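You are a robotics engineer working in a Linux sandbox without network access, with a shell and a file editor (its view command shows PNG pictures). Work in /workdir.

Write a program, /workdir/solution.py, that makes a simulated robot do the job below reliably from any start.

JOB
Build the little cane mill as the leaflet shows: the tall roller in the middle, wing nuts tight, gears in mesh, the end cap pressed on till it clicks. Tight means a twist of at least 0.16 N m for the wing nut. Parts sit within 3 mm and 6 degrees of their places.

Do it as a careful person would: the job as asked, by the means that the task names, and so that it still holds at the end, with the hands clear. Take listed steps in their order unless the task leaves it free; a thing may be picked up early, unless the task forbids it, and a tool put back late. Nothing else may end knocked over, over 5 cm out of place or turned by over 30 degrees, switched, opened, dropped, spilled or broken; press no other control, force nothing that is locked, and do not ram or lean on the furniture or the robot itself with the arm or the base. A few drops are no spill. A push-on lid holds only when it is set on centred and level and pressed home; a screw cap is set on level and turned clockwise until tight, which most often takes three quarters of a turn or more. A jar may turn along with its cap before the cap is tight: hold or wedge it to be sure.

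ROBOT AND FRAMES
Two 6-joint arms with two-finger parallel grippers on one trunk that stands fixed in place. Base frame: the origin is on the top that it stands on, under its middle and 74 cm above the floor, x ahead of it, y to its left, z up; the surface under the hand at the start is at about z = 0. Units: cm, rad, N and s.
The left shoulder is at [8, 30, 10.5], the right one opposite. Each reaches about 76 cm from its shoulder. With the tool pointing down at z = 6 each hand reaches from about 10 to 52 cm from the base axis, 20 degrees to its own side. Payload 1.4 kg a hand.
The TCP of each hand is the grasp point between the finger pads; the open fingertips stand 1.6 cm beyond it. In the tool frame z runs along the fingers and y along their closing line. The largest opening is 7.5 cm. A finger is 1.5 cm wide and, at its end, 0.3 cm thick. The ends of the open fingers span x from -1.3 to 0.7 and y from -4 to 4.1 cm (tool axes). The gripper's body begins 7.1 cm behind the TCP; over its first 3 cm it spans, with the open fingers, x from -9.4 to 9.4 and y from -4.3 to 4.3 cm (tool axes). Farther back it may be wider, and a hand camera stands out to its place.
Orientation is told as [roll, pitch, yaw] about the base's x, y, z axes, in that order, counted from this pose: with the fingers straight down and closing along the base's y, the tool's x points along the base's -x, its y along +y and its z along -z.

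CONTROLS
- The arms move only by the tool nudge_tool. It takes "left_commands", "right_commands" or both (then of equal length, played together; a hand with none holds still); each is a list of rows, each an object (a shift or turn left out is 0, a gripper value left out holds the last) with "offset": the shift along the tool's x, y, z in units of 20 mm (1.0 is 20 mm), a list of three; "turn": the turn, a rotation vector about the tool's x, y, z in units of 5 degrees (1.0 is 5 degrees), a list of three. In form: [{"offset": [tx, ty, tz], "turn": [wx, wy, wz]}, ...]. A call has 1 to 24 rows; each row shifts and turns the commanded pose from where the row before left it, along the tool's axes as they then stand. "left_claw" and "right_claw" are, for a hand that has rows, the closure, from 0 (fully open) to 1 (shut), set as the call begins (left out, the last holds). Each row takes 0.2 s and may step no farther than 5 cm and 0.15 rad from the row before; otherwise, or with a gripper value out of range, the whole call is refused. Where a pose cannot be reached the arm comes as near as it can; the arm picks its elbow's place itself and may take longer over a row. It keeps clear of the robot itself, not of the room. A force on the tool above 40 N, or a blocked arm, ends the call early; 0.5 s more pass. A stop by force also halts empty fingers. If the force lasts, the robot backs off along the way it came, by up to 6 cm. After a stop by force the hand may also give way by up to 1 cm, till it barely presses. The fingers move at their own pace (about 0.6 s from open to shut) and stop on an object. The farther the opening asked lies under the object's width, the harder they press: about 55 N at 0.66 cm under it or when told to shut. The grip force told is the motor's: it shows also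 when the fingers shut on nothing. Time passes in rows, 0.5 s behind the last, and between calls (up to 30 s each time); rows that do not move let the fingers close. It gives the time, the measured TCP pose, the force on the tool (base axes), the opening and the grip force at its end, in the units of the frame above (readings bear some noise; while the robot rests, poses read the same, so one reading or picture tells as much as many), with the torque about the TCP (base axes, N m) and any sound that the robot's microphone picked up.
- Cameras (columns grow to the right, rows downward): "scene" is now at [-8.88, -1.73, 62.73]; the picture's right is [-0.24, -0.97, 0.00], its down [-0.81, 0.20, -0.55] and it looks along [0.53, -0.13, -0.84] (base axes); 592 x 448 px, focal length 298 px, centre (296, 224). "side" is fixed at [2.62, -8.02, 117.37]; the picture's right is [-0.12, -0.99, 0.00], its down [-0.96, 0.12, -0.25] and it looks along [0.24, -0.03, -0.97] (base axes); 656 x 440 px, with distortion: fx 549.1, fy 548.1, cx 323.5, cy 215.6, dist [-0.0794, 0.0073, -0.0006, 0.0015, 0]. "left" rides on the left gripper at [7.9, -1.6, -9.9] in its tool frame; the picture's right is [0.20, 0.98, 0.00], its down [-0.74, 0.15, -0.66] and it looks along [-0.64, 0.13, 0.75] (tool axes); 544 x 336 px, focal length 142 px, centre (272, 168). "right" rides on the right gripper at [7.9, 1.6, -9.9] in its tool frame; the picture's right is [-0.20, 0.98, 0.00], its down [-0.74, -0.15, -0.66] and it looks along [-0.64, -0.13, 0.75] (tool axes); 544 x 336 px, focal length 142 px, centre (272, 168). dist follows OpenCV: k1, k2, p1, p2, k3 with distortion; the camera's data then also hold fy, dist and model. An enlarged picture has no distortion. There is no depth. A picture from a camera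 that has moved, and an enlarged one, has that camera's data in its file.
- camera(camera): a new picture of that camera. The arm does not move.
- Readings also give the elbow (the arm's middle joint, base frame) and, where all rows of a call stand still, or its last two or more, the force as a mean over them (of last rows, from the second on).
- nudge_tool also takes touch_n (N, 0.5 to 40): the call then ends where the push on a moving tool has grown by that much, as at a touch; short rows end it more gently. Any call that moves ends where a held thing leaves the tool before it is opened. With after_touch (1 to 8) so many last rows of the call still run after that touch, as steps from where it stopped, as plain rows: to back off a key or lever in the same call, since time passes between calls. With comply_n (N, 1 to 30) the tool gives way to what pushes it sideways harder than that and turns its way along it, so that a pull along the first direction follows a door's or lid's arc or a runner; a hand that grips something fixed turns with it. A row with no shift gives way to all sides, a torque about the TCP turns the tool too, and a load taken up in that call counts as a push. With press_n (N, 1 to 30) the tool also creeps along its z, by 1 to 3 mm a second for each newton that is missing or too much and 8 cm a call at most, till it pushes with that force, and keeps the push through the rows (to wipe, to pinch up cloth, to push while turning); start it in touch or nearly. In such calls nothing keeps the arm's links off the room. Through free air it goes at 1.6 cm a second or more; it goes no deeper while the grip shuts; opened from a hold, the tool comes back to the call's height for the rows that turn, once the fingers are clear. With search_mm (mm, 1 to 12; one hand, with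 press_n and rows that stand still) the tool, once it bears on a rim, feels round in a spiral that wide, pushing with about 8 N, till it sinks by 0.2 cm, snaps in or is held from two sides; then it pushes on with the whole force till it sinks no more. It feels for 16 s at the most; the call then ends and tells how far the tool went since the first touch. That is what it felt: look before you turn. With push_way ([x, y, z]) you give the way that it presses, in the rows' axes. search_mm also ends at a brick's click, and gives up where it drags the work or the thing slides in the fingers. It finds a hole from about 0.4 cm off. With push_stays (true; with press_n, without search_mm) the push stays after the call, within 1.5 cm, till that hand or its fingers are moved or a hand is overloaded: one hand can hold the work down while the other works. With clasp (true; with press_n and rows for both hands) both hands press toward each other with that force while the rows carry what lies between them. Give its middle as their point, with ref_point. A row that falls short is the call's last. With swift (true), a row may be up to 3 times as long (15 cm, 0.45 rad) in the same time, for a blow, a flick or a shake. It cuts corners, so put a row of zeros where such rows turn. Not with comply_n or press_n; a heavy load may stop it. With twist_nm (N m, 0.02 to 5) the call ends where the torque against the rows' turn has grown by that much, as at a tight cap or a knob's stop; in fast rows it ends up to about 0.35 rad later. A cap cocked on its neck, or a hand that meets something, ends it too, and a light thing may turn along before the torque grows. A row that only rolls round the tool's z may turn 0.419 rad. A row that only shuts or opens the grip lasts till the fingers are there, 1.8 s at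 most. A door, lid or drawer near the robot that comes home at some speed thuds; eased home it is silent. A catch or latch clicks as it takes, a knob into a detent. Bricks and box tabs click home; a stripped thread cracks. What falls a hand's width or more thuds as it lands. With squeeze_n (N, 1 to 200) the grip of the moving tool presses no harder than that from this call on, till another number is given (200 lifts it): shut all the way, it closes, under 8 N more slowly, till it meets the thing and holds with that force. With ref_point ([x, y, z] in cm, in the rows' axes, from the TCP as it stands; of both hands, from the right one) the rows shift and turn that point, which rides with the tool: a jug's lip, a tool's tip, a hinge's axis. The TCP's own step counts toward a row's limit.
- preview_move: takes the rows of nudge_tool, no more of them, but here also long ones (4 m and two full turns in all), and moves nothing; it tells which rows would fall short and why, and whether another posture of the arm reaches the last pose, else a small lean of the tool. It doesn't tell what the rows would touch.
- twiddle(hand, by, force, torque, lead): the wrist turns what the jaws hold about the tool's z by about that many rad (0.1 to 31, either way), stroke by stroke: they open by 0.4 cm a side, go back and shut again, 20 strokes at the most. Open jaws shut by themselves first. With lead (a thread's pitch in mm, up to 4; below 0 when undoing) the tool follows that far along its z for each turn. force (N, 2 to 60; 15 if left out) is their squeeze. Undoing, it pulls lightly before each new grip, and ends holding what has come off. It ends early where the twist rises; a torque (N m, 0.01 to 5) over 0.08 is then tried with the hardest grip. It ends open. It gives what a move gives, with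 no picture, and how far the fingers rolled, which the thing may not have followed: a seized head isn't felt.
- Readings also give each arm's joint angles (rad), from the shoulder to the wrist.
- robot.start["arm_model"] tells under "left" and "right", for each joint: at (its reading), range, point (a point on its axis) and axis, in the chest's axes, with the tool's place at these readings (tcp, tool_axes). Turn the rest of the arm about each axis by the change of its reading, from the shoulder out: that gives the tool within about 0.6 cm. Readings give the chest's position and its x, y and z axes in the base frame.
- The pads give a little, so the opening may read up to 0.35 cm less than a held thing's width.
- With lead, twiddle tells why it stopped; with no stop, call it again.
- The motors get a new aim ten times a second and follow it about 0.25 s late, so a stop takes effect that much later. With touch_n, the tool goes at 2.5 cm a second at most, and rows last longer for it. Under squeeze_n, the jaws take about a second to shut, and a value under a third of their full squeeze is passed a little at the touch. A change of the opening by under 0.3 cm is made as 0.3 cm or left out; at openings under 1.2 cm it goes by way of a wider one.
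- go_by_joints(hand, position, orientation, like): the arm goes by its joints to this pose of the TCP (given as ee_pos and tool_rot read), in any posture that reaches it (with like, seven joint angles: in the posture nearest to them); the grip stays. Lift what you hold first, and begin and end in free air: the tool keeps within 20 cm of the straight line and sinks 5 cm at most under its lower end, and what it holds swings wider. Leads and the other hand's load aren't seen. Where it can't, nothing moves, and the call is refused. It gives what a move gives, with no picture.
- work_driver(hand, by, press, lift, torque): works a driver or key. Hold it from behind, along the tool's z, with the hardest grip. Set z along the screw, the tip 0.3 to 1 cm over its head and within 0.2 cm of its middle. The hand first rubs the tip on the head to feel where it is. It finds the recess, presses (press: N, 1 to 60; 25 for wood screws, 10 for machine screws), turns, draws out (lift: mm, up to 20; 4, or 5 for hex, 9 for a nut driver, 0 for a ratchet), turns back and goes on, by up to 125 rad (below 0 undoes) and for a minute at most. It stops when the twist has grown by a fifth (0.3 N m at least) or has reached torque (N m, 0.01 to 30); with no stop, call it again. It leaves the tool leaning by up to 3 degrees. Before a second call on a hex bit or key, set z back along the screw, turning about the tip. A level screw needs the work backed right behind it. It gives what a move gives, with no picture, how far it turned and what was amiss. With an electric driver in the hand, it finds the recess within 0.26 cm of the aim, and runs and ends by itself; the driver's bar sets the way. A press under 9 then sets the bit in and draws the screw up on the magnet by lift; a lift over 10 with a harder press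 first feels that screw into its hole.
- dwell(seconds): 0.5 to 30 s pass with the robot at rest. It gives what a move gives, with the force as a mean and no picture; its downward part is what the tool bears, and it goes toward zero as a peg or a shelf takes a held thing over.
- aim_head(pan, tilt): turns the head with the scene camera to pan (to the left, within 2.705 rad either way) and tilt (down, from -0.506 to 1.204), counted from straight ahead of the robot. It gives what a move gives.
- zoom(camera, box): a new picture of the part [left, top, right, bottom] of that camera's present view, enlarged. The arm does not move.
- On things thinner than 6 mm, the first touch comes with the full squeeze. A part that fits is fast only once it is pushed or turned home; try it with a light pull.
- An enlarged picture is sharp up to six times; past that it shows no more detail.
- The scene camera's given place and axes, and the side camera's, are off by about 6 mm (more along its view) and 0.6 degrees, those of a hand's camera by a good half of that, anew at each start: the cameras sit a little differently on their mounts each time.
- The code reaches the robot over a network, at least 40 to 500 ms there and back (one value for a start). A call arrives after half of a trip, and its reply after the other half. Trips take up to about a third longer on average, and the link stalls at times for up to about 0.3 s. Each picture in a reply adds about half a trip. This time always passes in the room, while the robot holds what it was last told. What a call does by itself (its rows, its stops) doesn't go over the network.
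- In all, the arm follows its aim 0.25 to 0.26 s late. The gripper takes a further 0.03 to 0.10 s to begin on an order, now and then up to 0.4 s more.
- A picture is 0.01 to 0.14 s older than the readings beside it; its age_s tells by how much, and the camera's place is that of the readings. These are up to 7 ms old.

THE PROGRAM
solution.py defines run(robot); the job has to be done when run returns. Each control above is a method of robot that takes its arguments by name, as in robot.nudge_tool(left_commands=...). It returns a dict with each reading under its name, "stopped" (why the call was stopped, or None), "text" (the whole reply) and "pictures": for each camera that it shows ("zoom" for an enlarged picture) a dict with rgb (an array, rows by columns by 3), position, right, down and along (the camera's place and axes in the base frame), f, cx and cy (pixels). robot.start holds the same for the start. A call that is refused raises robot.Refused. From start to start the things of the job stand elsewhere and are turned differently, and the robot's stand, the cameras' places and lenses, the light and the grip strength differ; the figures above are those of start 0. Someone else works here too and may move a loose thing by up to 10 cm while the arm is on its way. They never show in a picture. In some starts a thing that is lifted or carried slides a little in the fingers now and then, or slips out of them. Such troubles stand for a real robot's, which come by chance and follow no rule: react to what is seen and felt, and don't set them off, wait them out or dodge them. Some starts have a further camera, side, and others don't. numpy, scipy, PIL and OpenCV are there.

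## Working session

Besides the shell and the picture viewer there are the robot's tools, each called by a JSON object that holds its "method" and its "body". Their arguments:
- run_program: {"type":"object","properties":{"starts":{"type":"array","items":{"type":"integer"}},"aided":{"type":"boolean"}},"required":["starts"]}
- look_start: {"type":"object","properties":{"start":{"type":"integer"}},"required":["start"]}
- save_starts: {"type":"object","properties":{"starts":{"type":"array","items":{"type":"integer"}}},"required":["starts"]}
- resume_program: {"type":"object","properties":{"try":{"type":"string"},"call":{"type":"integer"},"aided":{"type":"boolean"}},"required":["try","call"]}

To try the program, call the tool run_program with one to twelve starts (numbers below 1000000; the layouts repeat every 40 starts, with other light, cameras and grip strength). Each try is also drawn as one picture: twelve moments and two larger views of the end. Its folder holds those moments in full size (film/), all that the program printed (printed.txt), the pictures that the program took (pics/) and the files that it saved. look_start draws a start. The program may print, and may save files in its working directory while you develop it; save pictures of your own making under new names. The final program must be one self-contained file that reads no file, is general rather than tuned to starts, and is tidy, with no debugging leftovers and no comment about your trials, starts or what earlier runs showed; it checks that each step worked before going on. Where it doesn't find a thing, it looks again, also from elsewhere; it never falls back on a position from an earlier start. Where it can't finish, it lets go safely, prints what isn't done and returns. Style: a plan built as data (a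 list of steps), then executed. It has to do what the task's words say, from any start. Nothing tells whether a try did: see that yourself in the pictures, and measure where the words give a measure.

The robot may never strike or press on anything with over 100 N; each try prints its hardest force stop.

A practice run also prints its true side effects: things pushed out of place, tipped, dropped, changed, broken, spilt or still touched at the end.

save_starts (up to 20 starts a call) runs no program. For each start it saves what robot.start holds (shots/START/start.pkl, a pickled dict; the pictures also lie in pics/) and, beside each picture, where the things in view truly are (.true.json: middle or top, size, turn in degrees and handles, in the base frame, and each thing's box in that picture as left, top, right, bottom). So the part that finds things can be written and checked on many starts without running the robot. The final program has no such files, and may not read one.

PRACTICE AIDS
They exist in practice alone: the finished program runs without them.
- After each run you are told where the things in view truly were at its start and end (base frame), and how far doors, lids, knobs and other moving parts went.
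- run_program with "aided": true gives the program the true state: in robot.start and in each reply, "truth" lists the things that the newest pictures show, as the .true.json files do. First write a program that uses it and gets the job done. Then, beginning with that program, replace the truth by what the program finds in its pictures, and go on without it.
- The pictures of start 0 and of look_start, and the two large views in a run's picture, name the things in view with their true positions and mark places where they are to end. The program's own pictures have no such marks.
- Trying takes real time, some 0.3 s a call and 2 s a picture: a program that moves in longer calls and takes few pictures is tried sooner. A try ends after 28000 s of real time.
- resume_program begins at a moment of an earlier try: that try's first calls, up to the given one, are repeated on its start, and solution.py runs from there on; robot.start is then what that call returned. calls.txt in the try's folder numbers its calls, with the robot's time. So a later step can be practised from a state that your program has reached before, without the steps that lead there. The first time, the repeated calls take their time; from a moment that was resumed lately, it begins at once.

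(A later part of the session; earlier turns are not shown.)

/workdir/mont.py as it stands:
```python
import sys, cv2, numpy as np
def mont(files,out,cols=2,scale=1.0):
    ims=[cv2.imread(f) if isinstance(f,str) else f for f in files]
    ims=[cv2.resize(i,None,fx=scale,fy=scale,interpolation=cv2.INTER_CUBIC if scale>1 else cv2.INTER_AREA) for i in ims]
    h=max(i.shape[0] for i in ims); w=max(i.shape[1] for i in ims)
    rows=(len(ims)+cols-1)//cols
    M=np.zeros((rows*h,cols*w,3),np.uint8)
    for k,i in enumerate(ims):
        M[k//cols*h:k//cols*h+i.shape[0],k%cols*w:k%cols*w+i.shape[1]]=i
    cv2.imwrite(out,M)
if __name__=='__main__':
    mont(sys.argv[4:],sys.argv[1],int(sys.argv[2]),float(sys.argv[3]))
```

{"method": "run_program", "body": {"starts": [407,408,409,410,411,412,413,414], "aided": false}}

```text
start 407: the program ran to its end; ended at 1546 s after 1095 calls; force stops 0; side effects: none; picture: runs/065_start407/film.png
truly, at the start (base frame, cm): bronze bush middle [41.3, 36.1, 2.4], turned 177.0 degrees; side roller middle [51.9, 39.2, 7.1], turned 34.0 degrees; iron gear middle [46.5, -22.0, 2.4], turned -90.0 degrees; bronze bush middle [17.4, 12.9, 1.2], turned 131.0 degrees; king roller middle [46.5, 18.0, 8.9], turned -90.0 degrees; iron gear middle [46.7, -36.5, 2.4], turned 18.0 degrees; bronze bush middle [31.7, 19.1, 2.4], turned -173.0 degrees; side roller middle [62.5, 22.8, 2.3], turned -92.0 degrees; iron gear middle [43.2, -47.5, 2.0], turned -171.0 degrees; spacer tube middle [27.0, 26.0, 5.0], turned -90.0 degrees; spacer tube middle [27.0, 18.0, 5.0], turned -90.0 degrees; bridge plate middle [47.5, -2.0, 2.5], turned -90.0 degrees; mill crank middle [37.4, -32.7, 4.7], turned 86.0 degrees; wing nut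 middle [29.6, -24.2, 2.3], turned 77.0 degrees; yellow t-shirt middle [63.8, -39.6, 3.2], its own corners (two of the hem, then the upper outer ends) [[55.9, -40.0, 0.1], [63.1, -39.2, 0.1], [68.7, -49.4, 0.1], [58.3, -31.9, 0.1]], the middle of its top edge [72.2, -41.9, 0.5], 20% lying open; mill foot middle [31.3, -2.0, 7.7], turned -90.0 degrees
truly, at the end (base frame, cm): bronze bush middle [32.5, -6.9, 3.5], turned 147.0 degrees; side roller middle [32.5, -6.9, 8.5], turned -73.0 degrees; iron gear middle [32.6, -1.9, 13.5], turned -29.0 degrees; bronze bush middle [32.5, -2.0, 3.5], turned 134.0 degrees; king roller middle [32.5, -1.9, 10.2], turned 30.0 degrees; iron gear middle [32.5, -6.9, 13.5], turned 45.0 degrees; bronze bush middle [32.5, 3.0, 3.5], turned 160.0 degrees; side roller middle [32.5, 3.0, 8.5], turned -133.0 degrees; iron gear middle [32.5, 3.0, 13.5], turned -16.0 degrees; spacer tube middle [32.6, 8.9, 7.5], turned -104.0 degrees; spacer tube middle [32.6, -12.7, 7.5], turned -119.0 degrees; bridge plate middle [32.5, -1.9, 11.8], turned -90.0 degrees; mill crank middle [38.5, 1.5, 17.8], turned 30.0 degrees; wing nut middle [32.5, -12.8, 13.3], turned 49.0 degrees; wing nut middle [32.5, 8.8, 13.3], turned 64.0 degrees; end cap middle [32.6, -1.9, 17.5], turned -23.0 degrees
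1015 s, tighten the left wing nut: the fingers missed the wing nut. Clearing up and looking again.
1034 s, tighten the left wing nut: the wing nut is no longer in its place. Clearing up and looking again.
The mill is built.

start 408: the program ran to its end; ended at 1961 s after 1507 calls; force stops 0; side effects: none; picture: runs/065_start408/film.png
truly, at the start (base frame, cm): bronze bush middle [45.6, 33.6, 1.2], turned 20.0 degrees; side roller middle [52.7, 23.1, 7.1], turned -117.0 degrees; iron gear middle [44.1, -30.9, 2.4], turned -48.0 degrees; bronze bush middle [21.9, 15.3, 2.4], turned -156.0 degrees; king roller middle [46.5, 8.0, 8.9], turned -90.0 degrees; iron gear middle [46.5, -41.0, 2.4], turned -90.0 degrees; bronze bush middle [39.5, 21.1, 2.4], turned -91.0 degrees; side roller middle [47.6, 14.2, 7.1], turned -79.0 degrees; iron gear middle [44.0, -52.5, 2.4], turned -68.0 degrees; spacer tube middle [27.0, 16.0, 5.0], turned -90.0 degrees; spacer tube middle [27.0, 8.0, 5.0], turned -90.0 degrees; bridge plate middle [47.5, -12.0, 2.5], turned -90.0 degrees; mill crank middle [36.5, -40.7, 4.7], turned -90.0 degrees; wing nut middle [20.1, -36.8, 2.3], turned -156.0 degrees; wing nut middle [18.8, -49.3, 1.5], turned 5.0 degrees; end cap middle [30.8, -55.0, 2.0], turned -128.0 degrees
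truly, at the end (base frame, cm): bronze bush middle [32.5, -7.0, 3.5], turned -116.0 degrees; side roller middle [32.5, -17.0, 8.5], turned -47.0 degrees; iron gear middle [32.6, -7.1, 13.5], turned -15.0 degrees; bronze bush middle [32.5, -17.0, 3.5], turned -155.0 degrees; king roller middle [32.6, -12.0, 10.2], turned -150.0 degrees; iron gear middle [32.7, -11.9, 13.5], turned -90.0 degrees; bronze bush middle [32.5, -12.0, 3.5], turned -134.0 degrees; side roller middle [32.5, -7.1, 8.5], turned -133.0 degrees; iron gear middle [32.6, -17.0, 13.5], turned 15.0 degrees; spacer tube middle [32.6, -1.2, 7.5], turned -105.0 degrees; spacer tube middle [32.6, -22.8, 7.5], turned -129.0 degrees; bridge plate middle [32.6, -12.0, 11.8], turned -90.0 degrees; mill crank middle [38.7, -8.4, 17.8], turned 30.0 degrees; wing nut middle [32.5, -22.8, 13.3], turned 126.0 degrees; wing nut middle [32.5, -1.2, 13.3], turned 152.0 degrees; end cap middle [32.7, -11.9, 17.5], turned -69.0 degrees
571 s, put in the tall roller: the king roller doesn't go in. Clearing up and looking again.
940 s, put in the left roller: the right arm fell short of its way (stopped in row 8 (right hand): the held thing left the tool; the commanded pose is now the measured one). Clearing up and looking again.
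1046 s, put on the right spacer: the right arm fell short of its way (None). Clearing up and looking again.
1052 s, put on the right spacer: the right arm fell short of its way (None). Clearing up and looking again.
The mill is built.

start 409: the program ran to its end; ended at 1218 s after 1069 calls; force stops 0; side effects: none; picture: runs/065_start409/film.png
truly, at the start (base frame, cm): bronze bush middle [34.8, 29.7, 2.4], turned -54.0 degrees; side roller middle [48.4, 31.6, 7.1], turned 162.0 degrees; iron gear middle [49.6, -32.6, 2.4], turned 169.0 degrees; bronze bush middle [22.3, 9.4, 2.4], turned 118.0 degrees; king roller middle [46.5, 8.0, 8.9], turned -90.0 degrees; iron gear middle [46.5, -41.0, 2.4], turned -90.0 degrees; bronze bush middle [24.5, 23.3, 2.4], turned -9.0 degrees; side roller middle [52.3, 18.6, 7.1], turned -52.0 degrees; iron gear middle [42.2, -55.0, 2.4], turned 140.0 degrees; spacer tube middle [27.0, 16.0, 5.0], turned -90.0 degrees; spacer tube middle [27.0, 8.0, 5.0], turned -90.0 degrees; bridge plate middle [47.5, -12.0, 2.5], turned -90.0 degrees; mill crank middle [33.3, -38.1, 4.7], turned 131.0 degrees; wing nut middle [18.1, -24.4, 1.1], turned 159.0 degrees; wing nut middle [21.7, -43.0, 2.3], turned 86.0 degrees; end cap middle [17.2, -44.4, 0.8], turned 114.0 degrees
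truly, at the end (base frame, cm): bronze bush middle [32.5, -17.0, 3.5], turned -98.0 degrees; side roller middle [32.5, -7.0, 8.5], turned 73.0 degrees; iron gear middle [32.6, -17.0, 13.5], turned 165.0 degrees; bronze bush middle [32.5, -12.0, 3.5], turned 27.0 degrees; king roller middle [32.6, -12.0, 10.2], turned 90.0 degrees; iron gear middle [32.7, -12.0, 13.5], turned -90.0 degrees; bronze bush middle [32.5, -7.0, 3.5], turned -52.0 degrees; side roller middle [32.6, -17.0, 8.5], turned -73.0 degrees; iron gear middle [32.5, -7.0, 13.5], turned -165.0 degrees; spacer tube middle [32.6, -1.2, 7.5], turned -105.0 degrees; spacer tube middle [32.5, -22.8, 7.5], turned -132.0 degrees; bridge plate middle [32.5, -11.9, 11.8], turned -90.0 degrees; mill crank middle [38.7, -8.5, 17.8], turned 30.0 degrees; wing nut middle [32.5, -1.2, 13.3], turned 139.0 degrees; wing nut middle [32.5, -22.8, 13.3], turned 32.0 degrees; end cap middle [32.7, -11.9, 17.5], turned 144.0 degrees
The mill is built.

start 410: the program ran to its end; ended at 1492 s after 1094 calls; force stops 0; side effects: none; picture: runs/065_start410/film.png
truly, at the start (base frame, cm): bronze bush middle [35.2, 31.6, 2.4], turned 25.0 degrees; side roller middle [44.7, 31.3, 7.1], turned -119.0 degrees; iron gear middle [46.5, -32.0, 2.4], turned -90.0 degrees; bronze bush middle [31.3, 23.2, 2.4], turned 146.0 degrees; king roller middle [46.5, 8.0, 8.9], turned -90.0 degrees; iron gear middle [44.4, -42.4, 2.4], turned 14.0 degrees; bronze bush middle [33.2, 5.1, 2.4], turned -42.0 degrees; side roller middle [57.0, 21.0, 2.8], turned 95.0 degrees; iron gear middle [48.3, -55.2, 2.4], turned -104.0 degrees; spacer tube middle [27.0, 16.0, 5.0], turned -90.0 degrees; spacer tube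 middle [27.0, 8.0, 5.0], turned -90.0 degrees; bridge plate middle [47.5, -12.0, 2.5], turned -90.0 degrees; mill crank middle [36.5, -40.7, 4.7], turned -90.0 degrees; wing nut middle [18.8, -16.9, 1.5], turned 0.0 degrees; wing nut middle [30.7, -53.1, 2.3], turned -135.0 degrees; end cap middle [22.5, -47.1, 2.0], turned 118.0 degrees
truly, at the end (base frame, cm): bronze bush middle [32.6, -17.0, 3.5], turned -51.0 degrees; side roller middle [32.5, -16.9, 8.5], turned -72.0 degrees; iron gear middle [32.6, -12.0, 13.5], turned -30.0 degrees; bronze bush middle [32.5, -7.0, 3.5], turned 119.0 degrees; king roller middle [32.6, -12.0, 10.2], turned 150.0 degrees; iron gear middle [32.5, -16.9, 13.5], turned 45.0 degrees; bronze bush middle [32.5, -12.0, 3.5], turned -52.0 degrees; side roller middle [32.5, -7.0, 8.5], turned -14.0 degrees; iron gear middle [32.5, -7.0, 13.5], turned -73.0 degrees; spacer tube middle [32.6, -1.2, 7.5], turned -119.0 degrees; spacer tube middle [32.6, -22.8, 7.5], turned -132.0 degrees; bridge plate middle [32.6, -12.0, 11.8], turned -90.0 degrees; mill crank middle [38.6, -8.5, 17.8], turned 30.0 degrees; wing nut middle [32.5, -1.2, 13.3], turned 48.0 degrees; wing nut middle [32.5, -22.8, 13.3], turned -161.0 degrees; end cap middle [32.7, -11.9, 17.5], turned -171.0 degrees
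The mill is built.

start 411: the program ran to its end; ended at 2731 s after 1903 calls; force stops 0; side effects: none; picture: runs/065_start411/film.png
truly, at the start (base frame, cm): bronze bush middle [40.6, 25.3, 2.4], turned -26.0 degrees; side roller middle [51.1, 24.9, 7.1], turned 158.0 degrees; iron gear middle [40.5, -58.9, 1.2], turned 4.0 degrees; bronze bush middle [14.6, 7.1, 1.2], turned 110.0 degrees; king roller middle [56.2, -0.9, 2.3], turned 175.0 degrees; iron gear middle [34.9, -33.6, 2.4], turned -4.0 degrees; bronze bush middle [42.2, -3.3, 2.4], turned -87.0 degrees; side roller middle [52.4, 18.1, 7.1], turned -175.0 degrees; iron gear middle [42.8, -31.9, 2.4], turned 83.0 degrees; spacer tube middle [27.0, 16.0, 5.0], turned -90.0 degrees; spacer tube middle [27.0, 8.0, 5.0], turned -90.0 degrees; bridge plate middle [47.5, -12.0, 2.5], turned -90.0 degrees; mill crank middle [41.8, -47.1, 4.7], turned -179.0 degrees; wing nut middle [18.1, -29.1, 1.1], turned 8.0 degrees; wing nut middle [22.3, -51.5, 2.3], turned -122.0 degrees; end cap middle [22.1, -41.9, 2.0], turned 0.0 degrees
truly, at the end (base frame, cm): bronze bush middle [32.5, -17.0, 3.5], turned 57.0 degrees; side roller middle [32.6, -7.0, 8.5], turned 78.0 degrees; iron gear middle [32.6, -7.0, 13.5], turned 75.0 degrees; bronze bush middle [32.5, -7.0, 3.5], turned 43.0 degrees; king roller middle [32.6, -12.0, 10.2], turned 149.0 degrees; iron gear middle [32.6, -17.0, 13.5], turned 45.0 degrees; bronze bush middle [32.5, -12.0, 3.5], turned -85.0 degrees; side roller middle [32.5, -17.0, 8.5], turned 167.0 degrees; iron gear middle [32.6, -11.9, 13.5], turned 150.0 degrees; spacer tube middle [32.6, -1.2, 7.5], turned -87.0 degrees; spacer tube middle [32.5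, -22.8, 7.5], turned -131.0 degrees; bridge plate middle [32.6, -12.0, 11.8], turned -90.0 degrees; mill crank middle [38.6, -8.6, 17.8], turned 29.0 degrees; wing nut middle [32.5, -1.2, 13.3], turned 138.0 degrees; wing nut middle [32.5, -22.8, 13.3], turned -147.0 degrees; end cap middle [32.7, -11.9, 17.5], turned 31.0 degrees
274 s, put in the right bush: the bush is no longer where it was. Clearing up and looking again.
502 s, put in the left bush: the bush slipped out of the fingers. Clearing up and looking again.
1333 s, start the left wing nut: the wing nut slipped out of the fingers. Clearing up and looking again.
1518 s, start the left wing nut: the right arm fell short of its way (stopped in row 10 (right hand): the held thing left the tool; the commanded pose is now the measured one). Clearing up and looking again.
1599 s, start the left wing nut: the wing nut is no longer where it was. Clearing up and looking again.
1649 s, start the left wing nut: the wing nut is no longer where it was. Clearing up and looking again.
1695 s, start the left wing nut: the wing nut is no longer where it was. Clearing up and looking again.
1768 s, start the left wing nut: the wing nut is no longer where it was. Clearing up and looking again.
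2036 s, start the left wing nut: the wing nut slipped out of the fingers. Clearing up and looking again.
The mill is built.

start 412: the program ran to its end; ended at 2122 s after 1335 calls; force stops 0; side effects: none; picture: runs/065_start412/film.png
truly, at the start (base frame, cm): bronze bush middle [42.2, 37.4, 2.4], turned 11.0 degrees; side roller middle [52.6, 51.5, 2.3], turned 0.0 degrees; iron gear middle [47.8, -23.1, 2.4], turned 115.0 degrees; bronze bush middle [22.5, 33.2, 2.4], turned 130.0 degrees; king roller middle [46.5, 18.0, 8.9], turned -90.0 degrees; iron gear middle [38.1, -42.7, 2.4], turned 34.0 degrees; bronze bush middle [32.1, 16.4, 2.4], turned -12.0 degrees; side roller middle [51.3, 29.0, 7.1], turned 48.0 degrees; iron gear middle [46.5, -40.0, 2.4], turned -90.0 degrees; spacer tube middle [27.0, 26.0, 5.0], turned -90.0 degrees; spacer tube middle [27.0, 18.0, 5.0], turned -90.0 degrees; bridge plate middle [47.5, -2.0, 2.5], turned -90.0 degrees; mill crank middle [35.2, -25.2, 4.7], turned -115.0 degrees; wing nut middle [18.6, -18.7, 1.3], turned 174.0 degrees; wing nut middle [24.4, -29.8, 2.3], turned -168.0 degrees; end cap middle [29.2, -40.0, 2.0], turned 165.0 degrees
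truly, at the end (base frame, cm): bronze bush middle [32.5, -6.9, 3.5], turned 10.0 degrees; side roller middle [32.5, 3.0, 8.5], turned -167.0 degrees; iron gear middle [32.5, 3.0, 13.5], turned 134.0 degrees; bronze bush middle [32.5, 3.0, 3.5], turned 60.0 degrees; king roller middle [32.5, -2.0, 10.2], turned -148.0 degrees; iron gear middle [32.4, -2.0, 13.5], turned 31.0 degrees; bronze bush middle [32.5, -2.0, 3.5], turned -45.0 degrees; side roller middle [32.5, -6.9, 8.5], turned -44.0 degrees; iron gear middle [32.5, -6.9, 13.5], turned -45.0 degrees; spacer tube middle [32.6, 8.8, 7.5], turned -104.0 degrees; spacer tube middle [32.4, -12.8, 7.5], turned 0.0 degrees; bridge plate middle [32.5, -1.9, 11.8], turned -90.0 degrees; mill crank middle [45.7, -41.2, 1.9], turned -114.0 degrees; wing nut middle [32.5, 8.8, 13.3], turned 157.0 degrees; wing nut middle [32.5, -12.8, 13.3], turned -131.0 degrees; end cap middle [29.2, -40.0, 2.0], turned 165.0 degrees
1574 s, put on the crank: the crank is no longer where it was. Clearing up and looking again.
1632 s, put on the crank: the grip on the crank missed. Clearing up and looking again.
1681 s, put on the crank: the grip on the crank missed. Clearing up and looking again.
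1727 s, put on the crank: the grip on the crank missed. Clearing up and looking again.
1775 s, put on the crank: the grip on the crank missed. Clearing up and looking again.
1822 s, put on the crank: the grip on the crank missed. Clearing up and looking again.
1871 s, put on the crank: the grip on the crank missed. Clearing up and looking again.
1918 s, put on the crank: the grip on the crank missed. Clearing up and looking again.
1967 s, put on the crank: the grip on the crank missed. Clearing up and looking again.
2016 s, put on the crank: the grip on the crank missed. Clearing up and looking again.
2064 s, put on the crank: the grip on the crank missed. Clearing up and looking again.
Stopped: the grip on the crank missed. Not done: put on the crank; press on the end cap.

start 413: the program ran to its end; ended at 2378 s after 1426 calls; force stops 0; side effects: none; picture: runs/065_start413/film.png
truly, at the start (base frame, cm): bronze bush middle [38.6, 16.3, 2.4], turned -69.0 degrees; side roller middle [45.4, 21.6, 7.1], turned 119.0 degrees; iron gear middle [50.1, -43.2, 2.4], turned 178.0 degrees; bronze bush middle [17.9, -13.6, 1.2], turned -156.0 degrees; king roller middle [46.5, -2.0, 8.9], turned -90.0 degrees; iron gear middle [38.4, -69.7, 1.2], turned -104.0 degrees; bronze bush middle [21.9, 11.5, 2.4], turned 98.0 degrees; side roller middle [51.7, 16.3, 3.5], turned -27.0 degrees; iron gear middle [46.9, -64.1, 2.4], turned -87.0 degrees; spacer tube middle [27.0, 6.0, 5.0], turned -90.0 degrees; spacer tube middle [27.0, -2.0, 5.0], turned -90.0 degrees; bridge plate middle [47.5, -22.0, 2.5], turned -90.0 degrees; mill crank middle [36.2, -53.0, 4.7], turned -118.0 degrees; wing nut middle [16.9, -45.3, 0.9], turned 128.0 degrees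; wing nut middle [23.7, -56.2, 2.3], turned 171.0 degrees; end cap middle [27.5, -63.1, 2.0], turned -64.0 degrees
truly, at the end (base frame, cm): bronze bush middle [32.5, -17.0, 3.5], turned 180.0 degrees; side roller middle [32.5, -27.0, 8.5], turned 77.0 degrees; iron gear middle [32.6, -21.9, 13.5], turned -91.0 degrees; bronze bush middle [32.5, -22.0, 3.5], turned 119.0 degrees; king roller middle [32.6, -21.9, 10.2], turned -91.0 degrees; iron gear middle [32.5, -27.0, 13.5], turned -45.0 degrees; bronze bush middle [32.5, -27.0, 3.5], turned 20.0 degrees; side roller middle [32.4, -17.0, 8.5], turned -163.0 degrees; iron gear middle [32.4, -16.9, 13.5], turned 15.0 degrees; spacer tube middle [32.6, -11.2, 7.5], turned -119.0 degrees; spacer tube middle [32.5, -32.8, 7.5], turned -147.0 degrees; bridge plate middle [32.5, -22.0, 11.8], turned -90.0 degrees; mill crank middle [38.6, -18.6, 17.8], turned 29.0 degrees; wing nut middle [32.5, -11.2, 13.3], turned -129.0 degrees; wing nut middle [32.5, -32.8, 13.3], turned -173.0 degrees; end cap middle [32.7, -21.9, 17.5], turned -6.0 degrees
The mill is built.

start 414: the program ran to its end; ended at 1418 s after 1118 calls; force stops 0; side effects: none; picture: runs/065_start414/film.png
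truly, at the start (base frame, cm): bronze bush middle [34.0, 29.5, 2.4], turned -46.0 degrees; side roller middle [57.0, 23.8, 2.8], turned -107.0 degrees; iron gear middle [42.9, -31.8, 2.4], turned 122.0 degrees; bronze bush middle [14.5, -8.8, 1.2], turned 40.0 degrees; king roller middle [46.5, 8.0, 8.9], turned -90.0 degrees; iron gear middle [46.5, -41.0, 2.4], turned -90.0 degrees; bronze bush middle [22.3, 14.6, 2.4], turned -172.0 degrees; side roller middle [50.9, 16.1, 7.1], turned 129.0 degrees; iron gear middle [43.6, -49.3, 2.4], turned 147.0 degrees; spacer tube middle [27.0, 16.0, 5.0], turned -90.0 degrees; spacer tube middle [27.0, 8.0, 5.0], turned -90.0 degrees; bridge plate middle [47.5, -12.0, 2.5], turned -90.0 degrees; mill crank middle [36.5, -40.7, 4.7], turned -90.0 degrees; wing nut middle [20.6, -36.8, 2.3], turned 70.0 degrees; wing nut middle [18.7, -44.0, 1.3], turned -38.0 degrees; end cap middle [30.2, -57.4, 0.8], turned -156.0 degrees
truly, at the end (base frame, cm): bronze bush middle [32.5, -12.0, 3.5], turned -101.0 degrees; side roller middle [32.4, -7.0, 8.5], turned -103.0 degrees; iron gear middle [32.5, -17.0, 13.5], turned 105.0 degrees; bronze bush middle [32.5, -7.0, 3.5], turned -140.0 degrees; king roller middle [32.5, -11.9, 10.2], turned 150.0 degrees; iron gear middle [32.5, -11.9, 13.5], turned -30.0 degrees; bronze bush middle [32.5, -17.0, 3.5], turned 142.0 degrees; side roller middle [32.5, -17.0, 8.5], turned 107.0 degrees; iron gear middle [32.4, -6.9, 13.5], turned -164.0 degrees; spacer tube middle [32.6, -1.2, 7.5], turned -106.0 degrees; spacer tube middle [32.5, -22.8, 7.5], turned -135.0 degrees; bridge plate middle [32.5, -12.0, 11.8], turned -90.0 degrees; mill crank middle [38.5, -8.4, 17.8], turned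 30.0 degrees; wing nut middle [32.5, -22.8, 13.3], turned 130.0 degrees; wing nut middle [32.5, -1.2, 13.3], turned 65.0 degrees; end cap middle [32.6, -11.9, 17.5], turned -37.0 degrees
1263 s, mesh the left gear: the right arm fell short of its way (stopped in row 5 (right hand): the held thing left the tool; the commanded pose is now the measured one). Clearing up and looking again.
The mill is built.
```

```bash
cd /workdir; cat tmp/span.py; python3 tmp/span.py runs/065_start412 1540 1700 | head -100
```

```text
import sys,glob,os,json
run=sys.argv[1]; t0,t1=float(sys.argv[2]),float(sys.argv[3])
L=[l.split() for l in open(run+'/calls.txt')]
calls=[(int(l[0]),float(l[1])) for l in L if l[-1]=='zoom']
pics=sorted(glob.glob(run+'/pics/*_zoom.png'),key=lambda f:int(os.path.basename(f).split('_')[0]))
for (n,t),f in zip(calls,pics):
    if t0<=t<=t1:
        p=json.load(open(f[:-3]+'json')); print(n,t,os.path.basename(f),[round(x) for x in p['position']],round(p['f']))
999 1547.2 1060_zoom.png [35, -40, 16] 258
1000 1547.8 1061_zoom.png [-9, -1, 62] 1477
1001 1548.4 1062_zoom.png [38, -18, 119] 2198
1008 1558.1 1069_zoom.png [36, -39, 15] 207
1009 1558.6 1070_zoom.png [-9, -1, 62] 1330
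1010 1559.1 1071_zoom.png [38, -18, 119] 1795
1012 1562.3 1073_zoom.png [36, -41, 15] 204
1013 1562.8 1074_zoom.png [-9, -1, 62] 1328
1014 1563.3 1075_zoom.png [38, -18, 119] 1798
1023 1574.8 1084_zoom.png [36, -42, 16] 174
1024 1575.3 1085_zoom.png [-9, -1, 62] 1477
1025 1575.8 1086_zoom.png [38, -18, 119] 2015
1029 1585.7 1091_zoom.png [-9, -1, 62] 1141
1030 1586.3 1092_zoom.png [38, -18, 119] 1814
1031 1587.1 1093_zoom.png [-9, -1, 62] 1477
1032 1587.7 1094_zoom.png [38, -18, 119] 2256
1033 1588.2 1095_zoom.png [-9, -1, 62] 616
1034 1588.7 1096_zoom.png [38, -18, 119] 1115
1035 1589.3 1097_zoom.png [-9, -1, 62] 657
1036 1589.8 1098_zoom.png [38, -18, 119] 991
1037 1590.3 1099_zoom.png [-9, -1, 62] 636
1038 1590.8 1100_zoom.png [38, -18, 119] 1075
1039 1591.4 1101_zoom.png [-9, -1, 62] 723
1040 1591.9 1102_zoom.png [38, -18, 119] 1095
1041 1592.5 1103_zoom.png [-9, -1, 62] 764
1042 1593.2 1104_zoom.png [38, -18, 119] 978
1043 1593.7 1105_zoom.png [-9, -1, 62] 744
1044 1594.2 1106_zoom.png [38, -18, 119] 1057
1045 1594.9 1107_zoom.png [-9, -1, 62] 1163
1046 1595.5 1108_zoom.png [38, -18, 119] 1514
1047 1597.0 1109_zoom.png [-9, -1, 62] 1477
1048 1597.5 1110_zoom.png [38, -18, 119] 2337
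1052 1620.1 1114_zoom.png [24, -37, 12] 375
1053 1620.6 1115_zoom.png [-9, -1, 62] 1477
1054 1621.1 1116_zoom.png [38, -18, 119] 2234
1063 1631.9 1125_zoom.png [25, -37, 13] 257
1064 1632.4 1126_zoom.png [-9, -1, 62] 1477
1065 1633.0 1127_zoom.png [38, -18, 119] 2036
1068 1641.2 1130_zoom.png [-9, -1, 62] 1141
1069 1641.7 1131_zoom.png [38, -18, 119] 1814
1070 1642.6 1132_zoom.png [-9, -1, 62] 1477
1071 1643.1 1133_zoom.png [38, -18, 119] 2256
1072 1643.7 1134_zoom.png [-9, -1, 62] 1477
1073 1644.2 1135_zoom.png [38, -18, 119] 2039
1074 1644.7 1136_zoom.png [-9, -1, 62] 1477
1075 1645.2 1137_zoom.png [38, -18, 119] 2337
1079 1668.3 1142_zoom.png [22, -36, 6] 378
1080 1668.8 1143_zoom.png [-9, -1, 62] 1477
1081 1669.3 1144_zoom.png [38, -18, 119] 2232
1091 1681.6 1154_zoom.png [22, -36, 6] 257
1092 1682.2 1155_zoom.png [-9, -1, 62] 1477
1093 1682.6 1156_zoom.png [38, -18, 119] 2039
1096 1690.7 1159_zoom.png [-9, -1, 62] 1141
1097 1691.2 1160_zoom.png [38, -18, 119] 1814
1098 1692.0 1161_zoom.png [-9, -1, 62] 1477
1099 1692.5 1162_zoom.png [38, -18, 119] 2256
1100 1693.0 1163_zoom.png [-9, -1, 62] 1477
1101 1693.5 1164_zoom.png [38, -18, 119] 2039
1102 1694.1 1165_zoom.png [-9, -1, 62] 1477
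1103 1694.7 1166_zoom.png [38, -18, 119] 2337
```

View /workdir/runs/065_start412/film.png

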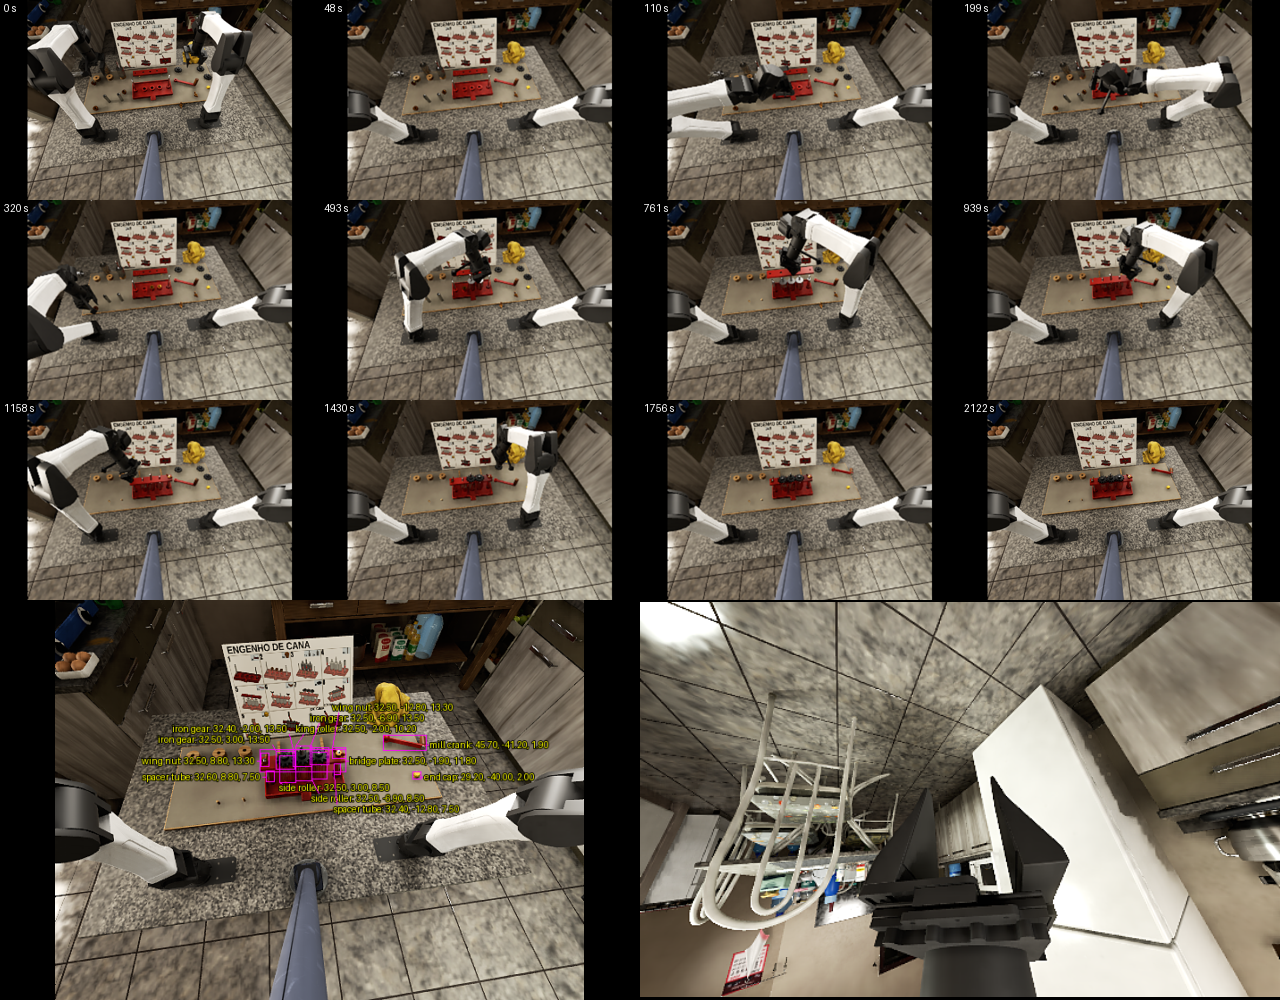

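```bash
cd /workdir && python3 tmp/span.py runs/065_start412 1480 1546; sed -n '975,1092p' runs/065_start412/calls.txt | tr '\n' ';' | cut -c1-4000
```

```text
970 1499.3 1030_zoom.png [30, -34, 14] 293
971 1499.8 1031_zoom.png [-9, -1, 62] 1477
972 1500.4 1032_zoom.png [38, -18, 119] 2303
979 1509.9 1040_zoom.png [31, -33, 13] 245
980 1510.4 1041_zoom.png [-9, -1, 62] 1267
981 1510.9 1042_zoom.png [38, -18, 119] 1878
983 1514.2 1044_zoom.png [32, -40, 13] 244
984 1514.8 1045_zoom.png [-9, -1, 62] 1329
985 1515.3 1046_zoom.png [38, -18, 119] 1797
993 1526.1 1054_zoom.png [30, -40, 13] 202
994 1526.6 1055_zoom.png [-9, -1, 62] 1477
995 1527.1 1056_zoom.png [38, -18, 119] 2015
975 1504.9 s nudge_tool;976 1506.0 s nudge_tool;977 1507.2 s nudge_tool;978 1509.5 s nudge_tool;979 1509.9 s zoom;980 1510.4 s zoom;981 1510.9 s zoom;982 1513.9 s nudge_tool;983 1514.2 s zoom;984 1514.8 s zoom;985 1515.3 s zoom;986 1517.0 s nudge_tool;987 1518.7 s nudge_tool;988 1520.0 s nudge_tool;989 1521.2 s nudge_tool;990 1522.7 s nudge_tool;991 1524.0 s nudge_tool;992 1525.7 s nudge_tool;993 1526.1 s zoom;994 1526.6 s zoom;995 1527.1 s zoom;996 1544.5 s nudge_tool;997 1545.9 s nudge_tool;998 1546.9 s nudge_tool;999 1547.2 s zoom;1000 1547.8 s zoom;1001 1548.4 s zoom;1002 1550.2 s nudge_tool;1003 1552.1 s nudge_tool;1004 1553.1 s nudge_tool;1005 1554.2 s nudge_tool;1006 1555.5 s nudge_tool;1007 1557.8 s nudge_tool;1008 1558.1 s zoom;1009 1558.6 s zoom;1010 1559.1 s zoom;1011 1561.9 s nudge_tool;1012 1562.3 s zoom;1013 1562.8 s zoom;1014 1563.3 s zoom;1015 1565.3 s nudge_tool;1016 1566.9 s nudge_tool;1017 1568.3 s nudge_tool;1018 1569.4 s nudge_tool;1019 1570.5 s nudge_tool;1020 1571.5 s nudge_tool;1021 1572.8 s nudge_tool;1022 1574.4 s nudge_tool;1023 1574.8 s zoom;1024 1575.3 s zoom;1025 1575.8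 s zoom;1026 1578.5 s nudge_tool;1027 1584.2 s nudge_tool;1028 1585.4 s nudge_tool;1029 1585.7 s zoom;1030 1586.3 s zoom;1031 1587.1 s zoom;1032 1587.7 s zoom;1033 1588.2 s zoom;1034 1588.7 s zoom;1035 1589.3 s zoom;1036 1589.8 s zoom;1037 1590.3 s zoom;1038 1590.8 s zoom;1039 1591.4 s zoom;1040 1591.9 s zoom;1041 1592.5 s zoom;1042 1593.2 s zoom;1043 1593.7 s zoom;1044 1594.2 s zoom;1045 1594.9 s zoom;1046 1595.5 s zoom;1047 1597.0 s zoom;1048 1597.5 s zoom;1049 1613.7 s nudge_tool;1050 1618.6 s nudge_tool;1051 1619.7 s nudge_tool;1052 1620.1 s zoom;1053 1620.6 s zoom;1054 1621.1 s zoom;1055 1622.6 s nudge_tool;1056 1623.6 s nudge_tool;1057 1624.7 s nudge_tool;1058 1626.6 s nudge_tool;1059 1627.6 s nudge_tool;1060 1628.9 s nudge_tool;1061 1630.1 s nudge_tool;1062 1631.6 s nudge_tool;1063 1631.9 s zoom;1064 1632.4 s zoom;1065 1633.0 s zoom;1066 1635.8 s nudge_tool;1067 1640.8 s nudge_tool;1068 1641.2 s zoom;1069 1641.7 s zoom;1070 1642.6 s zoom;1071 1643.1 s zoom;1072 1643.7 s zoom;1073 1644.2 s zoom;1074 1644.7 s zoom;1075 1645.2 s zoom;1076 1662.0 s nudge_tool;1077 1667.0 s nudge_tool;1078 1668.0 s nudge_tool;1079 1668.3 s zoom;1080 1668.8 s zoom;1081 1669.3 s zoom;1082 1671.0 s nudge_tool;1083 1672.0 s nudge_tool;1084 1673.2 s nudge_tool;1085 1675.1 s nudge_tool;1086 1676.1 s nudge_tool;1087 1677.2 s nudge_tool;1088 1678.4 s nudge_tool;1089 1679.8 s nudge_tool;1090 1681.3 s nudge_tool;1091 1681.6 s zoom;1092 1682.2 s zoom;
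```

```bash
cd /workdir && P=runs/065_start412/pics; python3 mont.py tmp/m.png 3 0.8 $P/1060_zoom.png $P/1061_zoom.png $P/1062_zoom.png $P/1069_zoom.png $P/1070_zoom.png $P/1071_zoom.png $P/1073_zoom.png $P/1074_zoom.png $P/1075_zoom.png $P/1084_zoom.png $P/1085_zoom.png $P/1086_zoom.png
```

```text
(no output)
```

View /workdir/tmp/m.png

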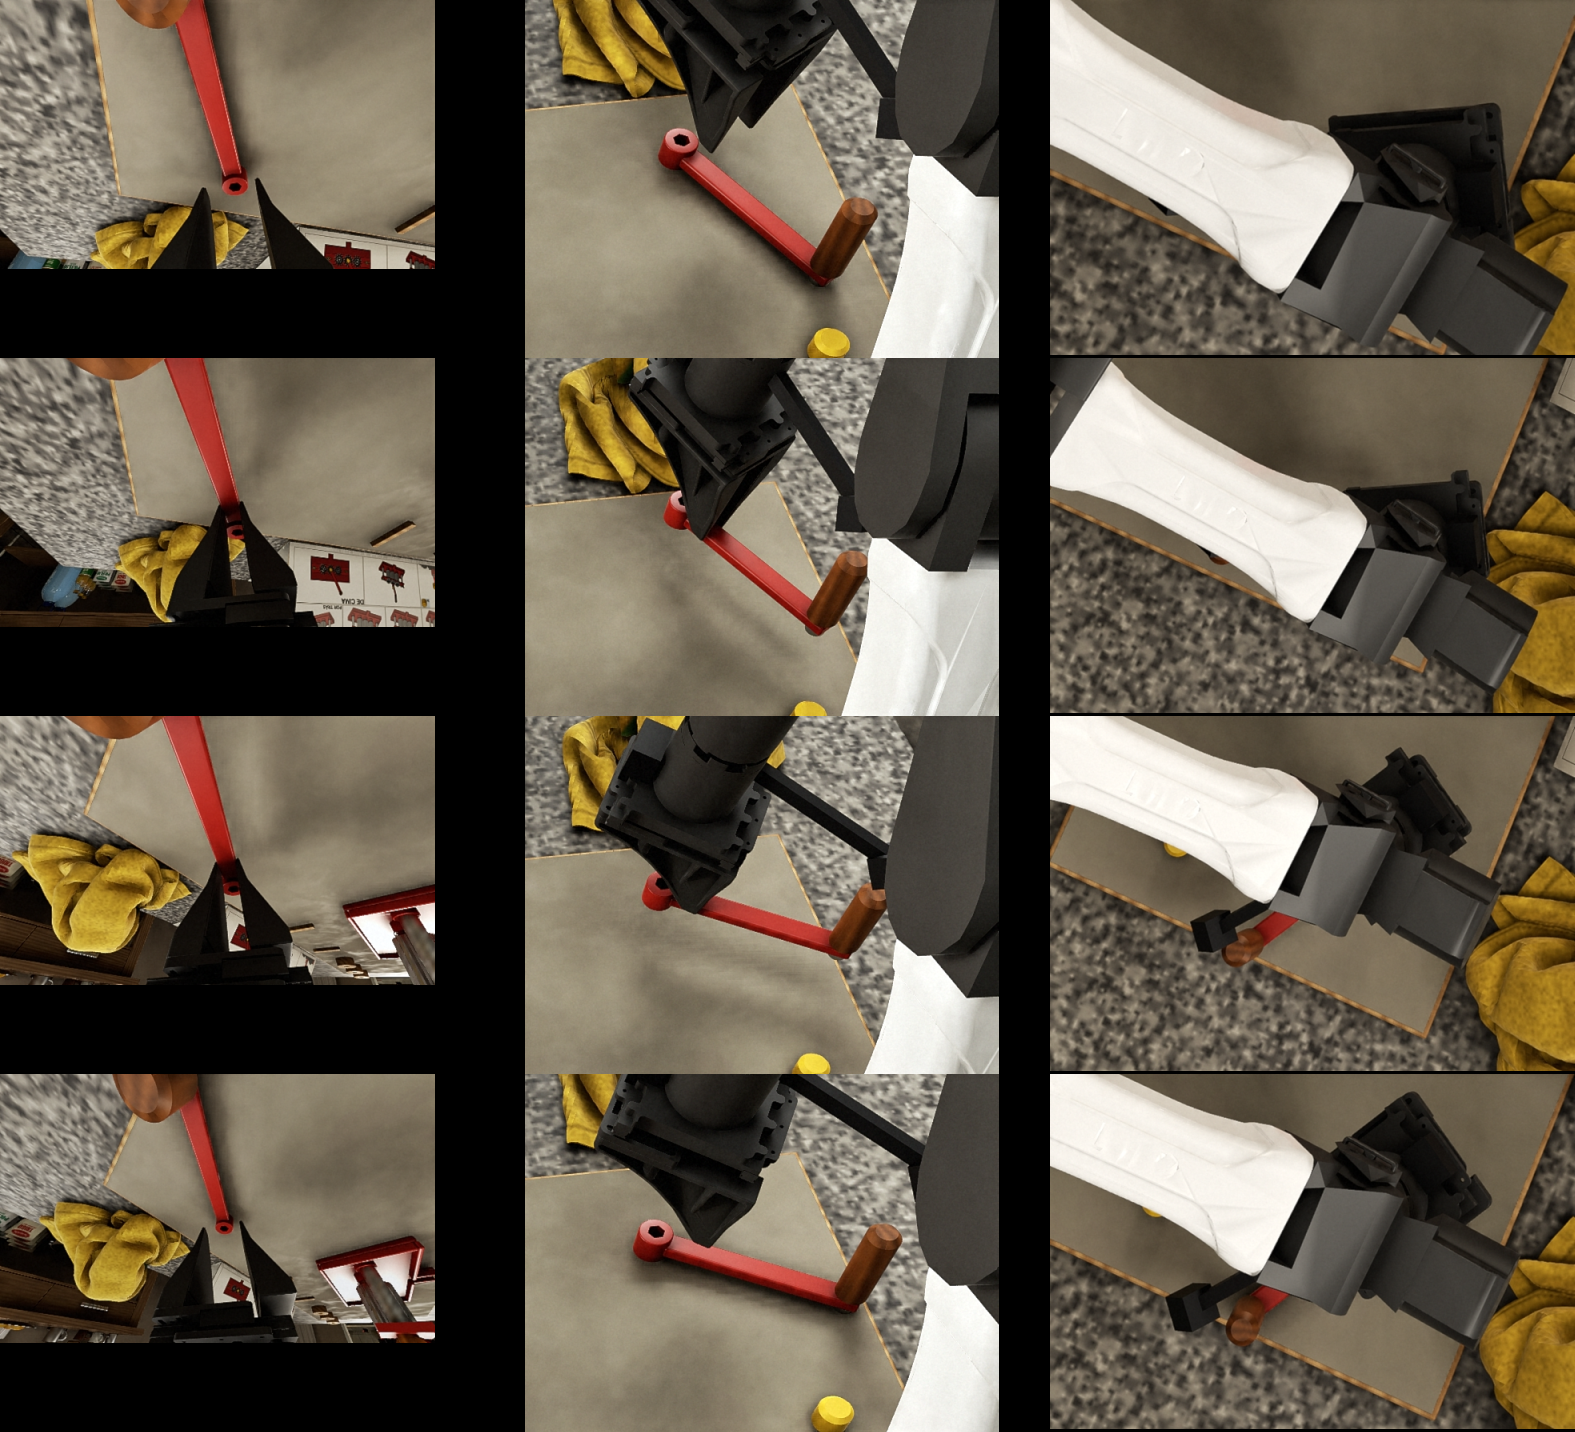

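```bash
cd /workdir && P=runs/065_start412/pics; python3 mont.py tmp/m.png 3 0.8 $P/1093_zoom.png $P/1094_zoom.png $P/1109_zoom.png $P/1114_zoom.png $P/1115_zoom.png $P/1116_zoom.png $P/1125_zoom.png $P/1126_zoom.png $P/1127_zoom.png $P/1142_zoom.png $P/1143_zoom.png $P/1154_zoom.png; grep -n "CRANK" src/d_kit.py; sed -n '/def crank_shape/,/^def /p' src/d_kit.py; sed -n '/^class Kind/,$p' src/d_kit.py
```

```text
254:CRANK = Kind("crank", 1, "red", crank_shape(), 1,
260:KINDS = [BRIDGE, CRANK, GEAR, BUSH, NUT, CAP, KING_ROLLER, SIDE_ROLLER, SPACER]
def crank_shape():
    s = Shape(0.15, COLOURED)
    s.box(0.9, 13.9, -0.75, 0.75, 0.4, 1.2)
    s.drum(1.1, 1.2, 6.5, (13.3, 0))
    s.drum(0.78, 6.5, 7.0, (13.3, 0), (False, True), False)
    s.step = 0.07
    s.drum(1.2, 0, 1.6)
    s.loop(at_height(polygon(0.612, 6, 30 * DEG), 1.6))
    return s.finish()


def cap_shape():
class Kind:
    """A kind of part. It looks the same after 1/turns of a turn round its axis (24: it is round).
    It may be found at these tilts or as it rests after a lay: let go at one tilt, it comes to a second, rolled by a
    third angle."""
    name: str
    count: int
    colour: str
    shape: Shape
    turns: int
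    holds: list
    tilts: tuple
    lays: tuple = ((0, 0),)
    solid: Shape = None
    pattern: Shape = None
    weight: float = 0.0
    centre: tuple = (0, 0, 0.5)

    def __post_init__(self):
        self.solid, self.pattern = self.solid or self.shape, self.pattern or self.shape
        self.middle = self.shape.centre
        skin = np.vstack([self.solid.samples[:, :3]] + [self._skin(rod) for rod in self.solid.rods])
        self.skin = skin[np.unique(np.round(skin / 0.35), axis=0, return_index=True)[1]]

    def other_turns(self):
        """Turns round its axis that make it look different, the least first."""
        twelfths = sorted(range(-5, 7), key=abs) if self.turns < 24 else [0]
        return [k * math.pi / 6 / self.turns for k in twelfths]

    @staticmethod
    def _skin(rod):
        rings = np.linspace(0, rod[6], max(2, round(rod[6] / 0.7)))
        return np.array([(*(rod[:2] + p), rod[2] + z) for z in rings for p in polygon(rod[7], round(6 + 6 * rod[7]))])


def along_axis(width, heights, cost=0.0):
    return [Hold((0, 0, z), width, cost=cost) for z in heights]


def roller_kind(name, count, top, tip, shaft_holds):
    holds = [Hold((0, 0, z), 4.65, cost=0.15 * abs(z - 5.4)) for z in (4.2, 5.4, 6.6, 7.7)]
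    return Kind(name, count, "steel", roller_shape(top, tip), 24, holds + along_axis(1.1, shaft_holds, 3.5),
                (0, 90, 101, 80), ((90, 90),), pattern=roller_shape(top, tip, 12), weight=4.7, centre=(0, 0, 5.4))


SHAKY = 6.0
BUSH = Kind("bush", 3, "bronze", bush_shape(), 24, along_axis(2.8, [1.9]) + along_axis(1.8, [0.6], 0.3),
            (0, 180, 72, 90, 35), ((0, 0), (15, 0), (72, 72), (88, 72), (102, 72), (180, 180)))
SIDE_ROLLER = roller_kind("side roller", 2, 11.8, None, [10.6])
KING_ROLLER = roller_kind("king roller", 1, 14.2, 15.1, [10.8, 12.4])
SPACER = Kind("spacer", 2, "grey", spacer_shape(), 24, along_axis(1.8, [3.8, 5.0, 6.2]), (0, 90), ((0, 0), (90, 90)))
BRIDGE = Kind("bridge", 1, "red", bridge_shape(), 2,
              [Hold((0, y, 0.5), 4.6, cost=0.15 * abs(y)) for y in (-4, -2.5, -1, 1, 2.5, 4)], (0,), weight=3.0)
NUT = Kind("wing nut", 2, "bronze", nut_shape(), 2,
           [Hold((0, 0, 0.7), 1.8, (90,)), Hold((0, 0, 1.55), 4.15, (0,), 0.6),
            Hold((0, 0, 1.55), 4.05, (-16, 16), SHAKY), Hold((1.6, 0, 1.5), 0.35, (90, 270), 0.5)],
           (0, 25, 48, 90, 125, 180), ((0, 0), (15, 0), (28, 0), (40, 0), (90, 90, 19), (90, 90, -19), (85, 90),
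                                       (100, 90), (125, 125), (155, 125), (48, 48, 90), (75, 48, 90)))
GEAR = Kind("gear", 3, "black", gear_shape(), 6,
            [Hold((0, 0, 2.0), 2.35, (30,)), Hold((0, 0, 0.6), 5.6, (15, 45), SHAKY)],
            (0, 16, 180, 145), ((0, 0), *((*lay, roll) for lay in ((25, 0), (50, 0), (90, 90)) for roll in (15, -15))),
            solid=plain_shape((2.85, 0, 1.2), (1.2, 1.2, 2.4)))
CRANK = Kind("crank", 1, "red", crank_shape(), 1,
             [Hold((x, 0, 0.8), 1.5, (90, 270), 0.25 * (x - 2.2)) for x in (2.2, 3.0, 4.2, 6.0)]
             + [Hold((13.3, 0, z), 2.2, (0, 180), SHAKY) for z in (4.0, 5.5)],
             (0,), ((0, 0), (12, 0), (12, 0, 180), (90, 90), (90, 90, 180)))
CAP = Kind("end cap", 1, "yellow", cap_shape(), 24, along_axis(2.2, [0.5, 0.9]), (0, 180, 90, 45),
           ((0, 0), (20, 0), (90, 90), (78, 90), (102, 90), (180, 180)))
KINDS = [BRIDGE, CRANK, GEAR, BUSH, NUT, CAP, KING_ROLLER, SIDE_ROLLER, SPACER]

FOOT_SHAPE, BOARD_SHAPE, LEAFLET_SHAPE = foot_shape(), board_shape(), leaflet_shape()
SLAB_SHAPE, RIM_SHAPE = slab_shape(), slab_shape(0.45)
SHAFT_SHAPES = {SIDE_ROLLER.name: shaft_shape(11.8), KING_ROLLER.name: shaft_shape(14.2)}


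def ground(pts):
    """The height of the foot's tray, the board or the table under points."""
    x0, x1, y0, y1 = BOARD
    x, y = pts[..., 0], pts[..., 1]
    return np.where((x > x0) & (x < x1) & (y > y0) & (y < y1), 1.0 * ((abs(x) < 5.8) & (abs(y) < 12.8)), TABLE)


def ground_distance(pts):
    x0, x1, y0, y1 = BOARD
    x, y, z = pts[..., 0], pts[..., 1], pts[..., 2]
    beyond = np.maximum(np.maximum(x0 - x, x - x1), np.maximum(y0 - y, y - y1))
    to_board = np.where(beyond > 0, np.hypot(beyond, np.maximum(z, 0)), z)
    return np.minimum(to_board, z - TABLE)


def resting(kind, R, xy):
    """The pose of a part with that orientation and its middle over xy, let down on the board or table."""
    T = pose(np.array([xy[0], xy[1], 0.0]) - R @ kind.middle, R)
    skin = apply(T, kind.skin)
    return shifted(T, Z * (ground(skin) - skin[:, 2]).max())
```

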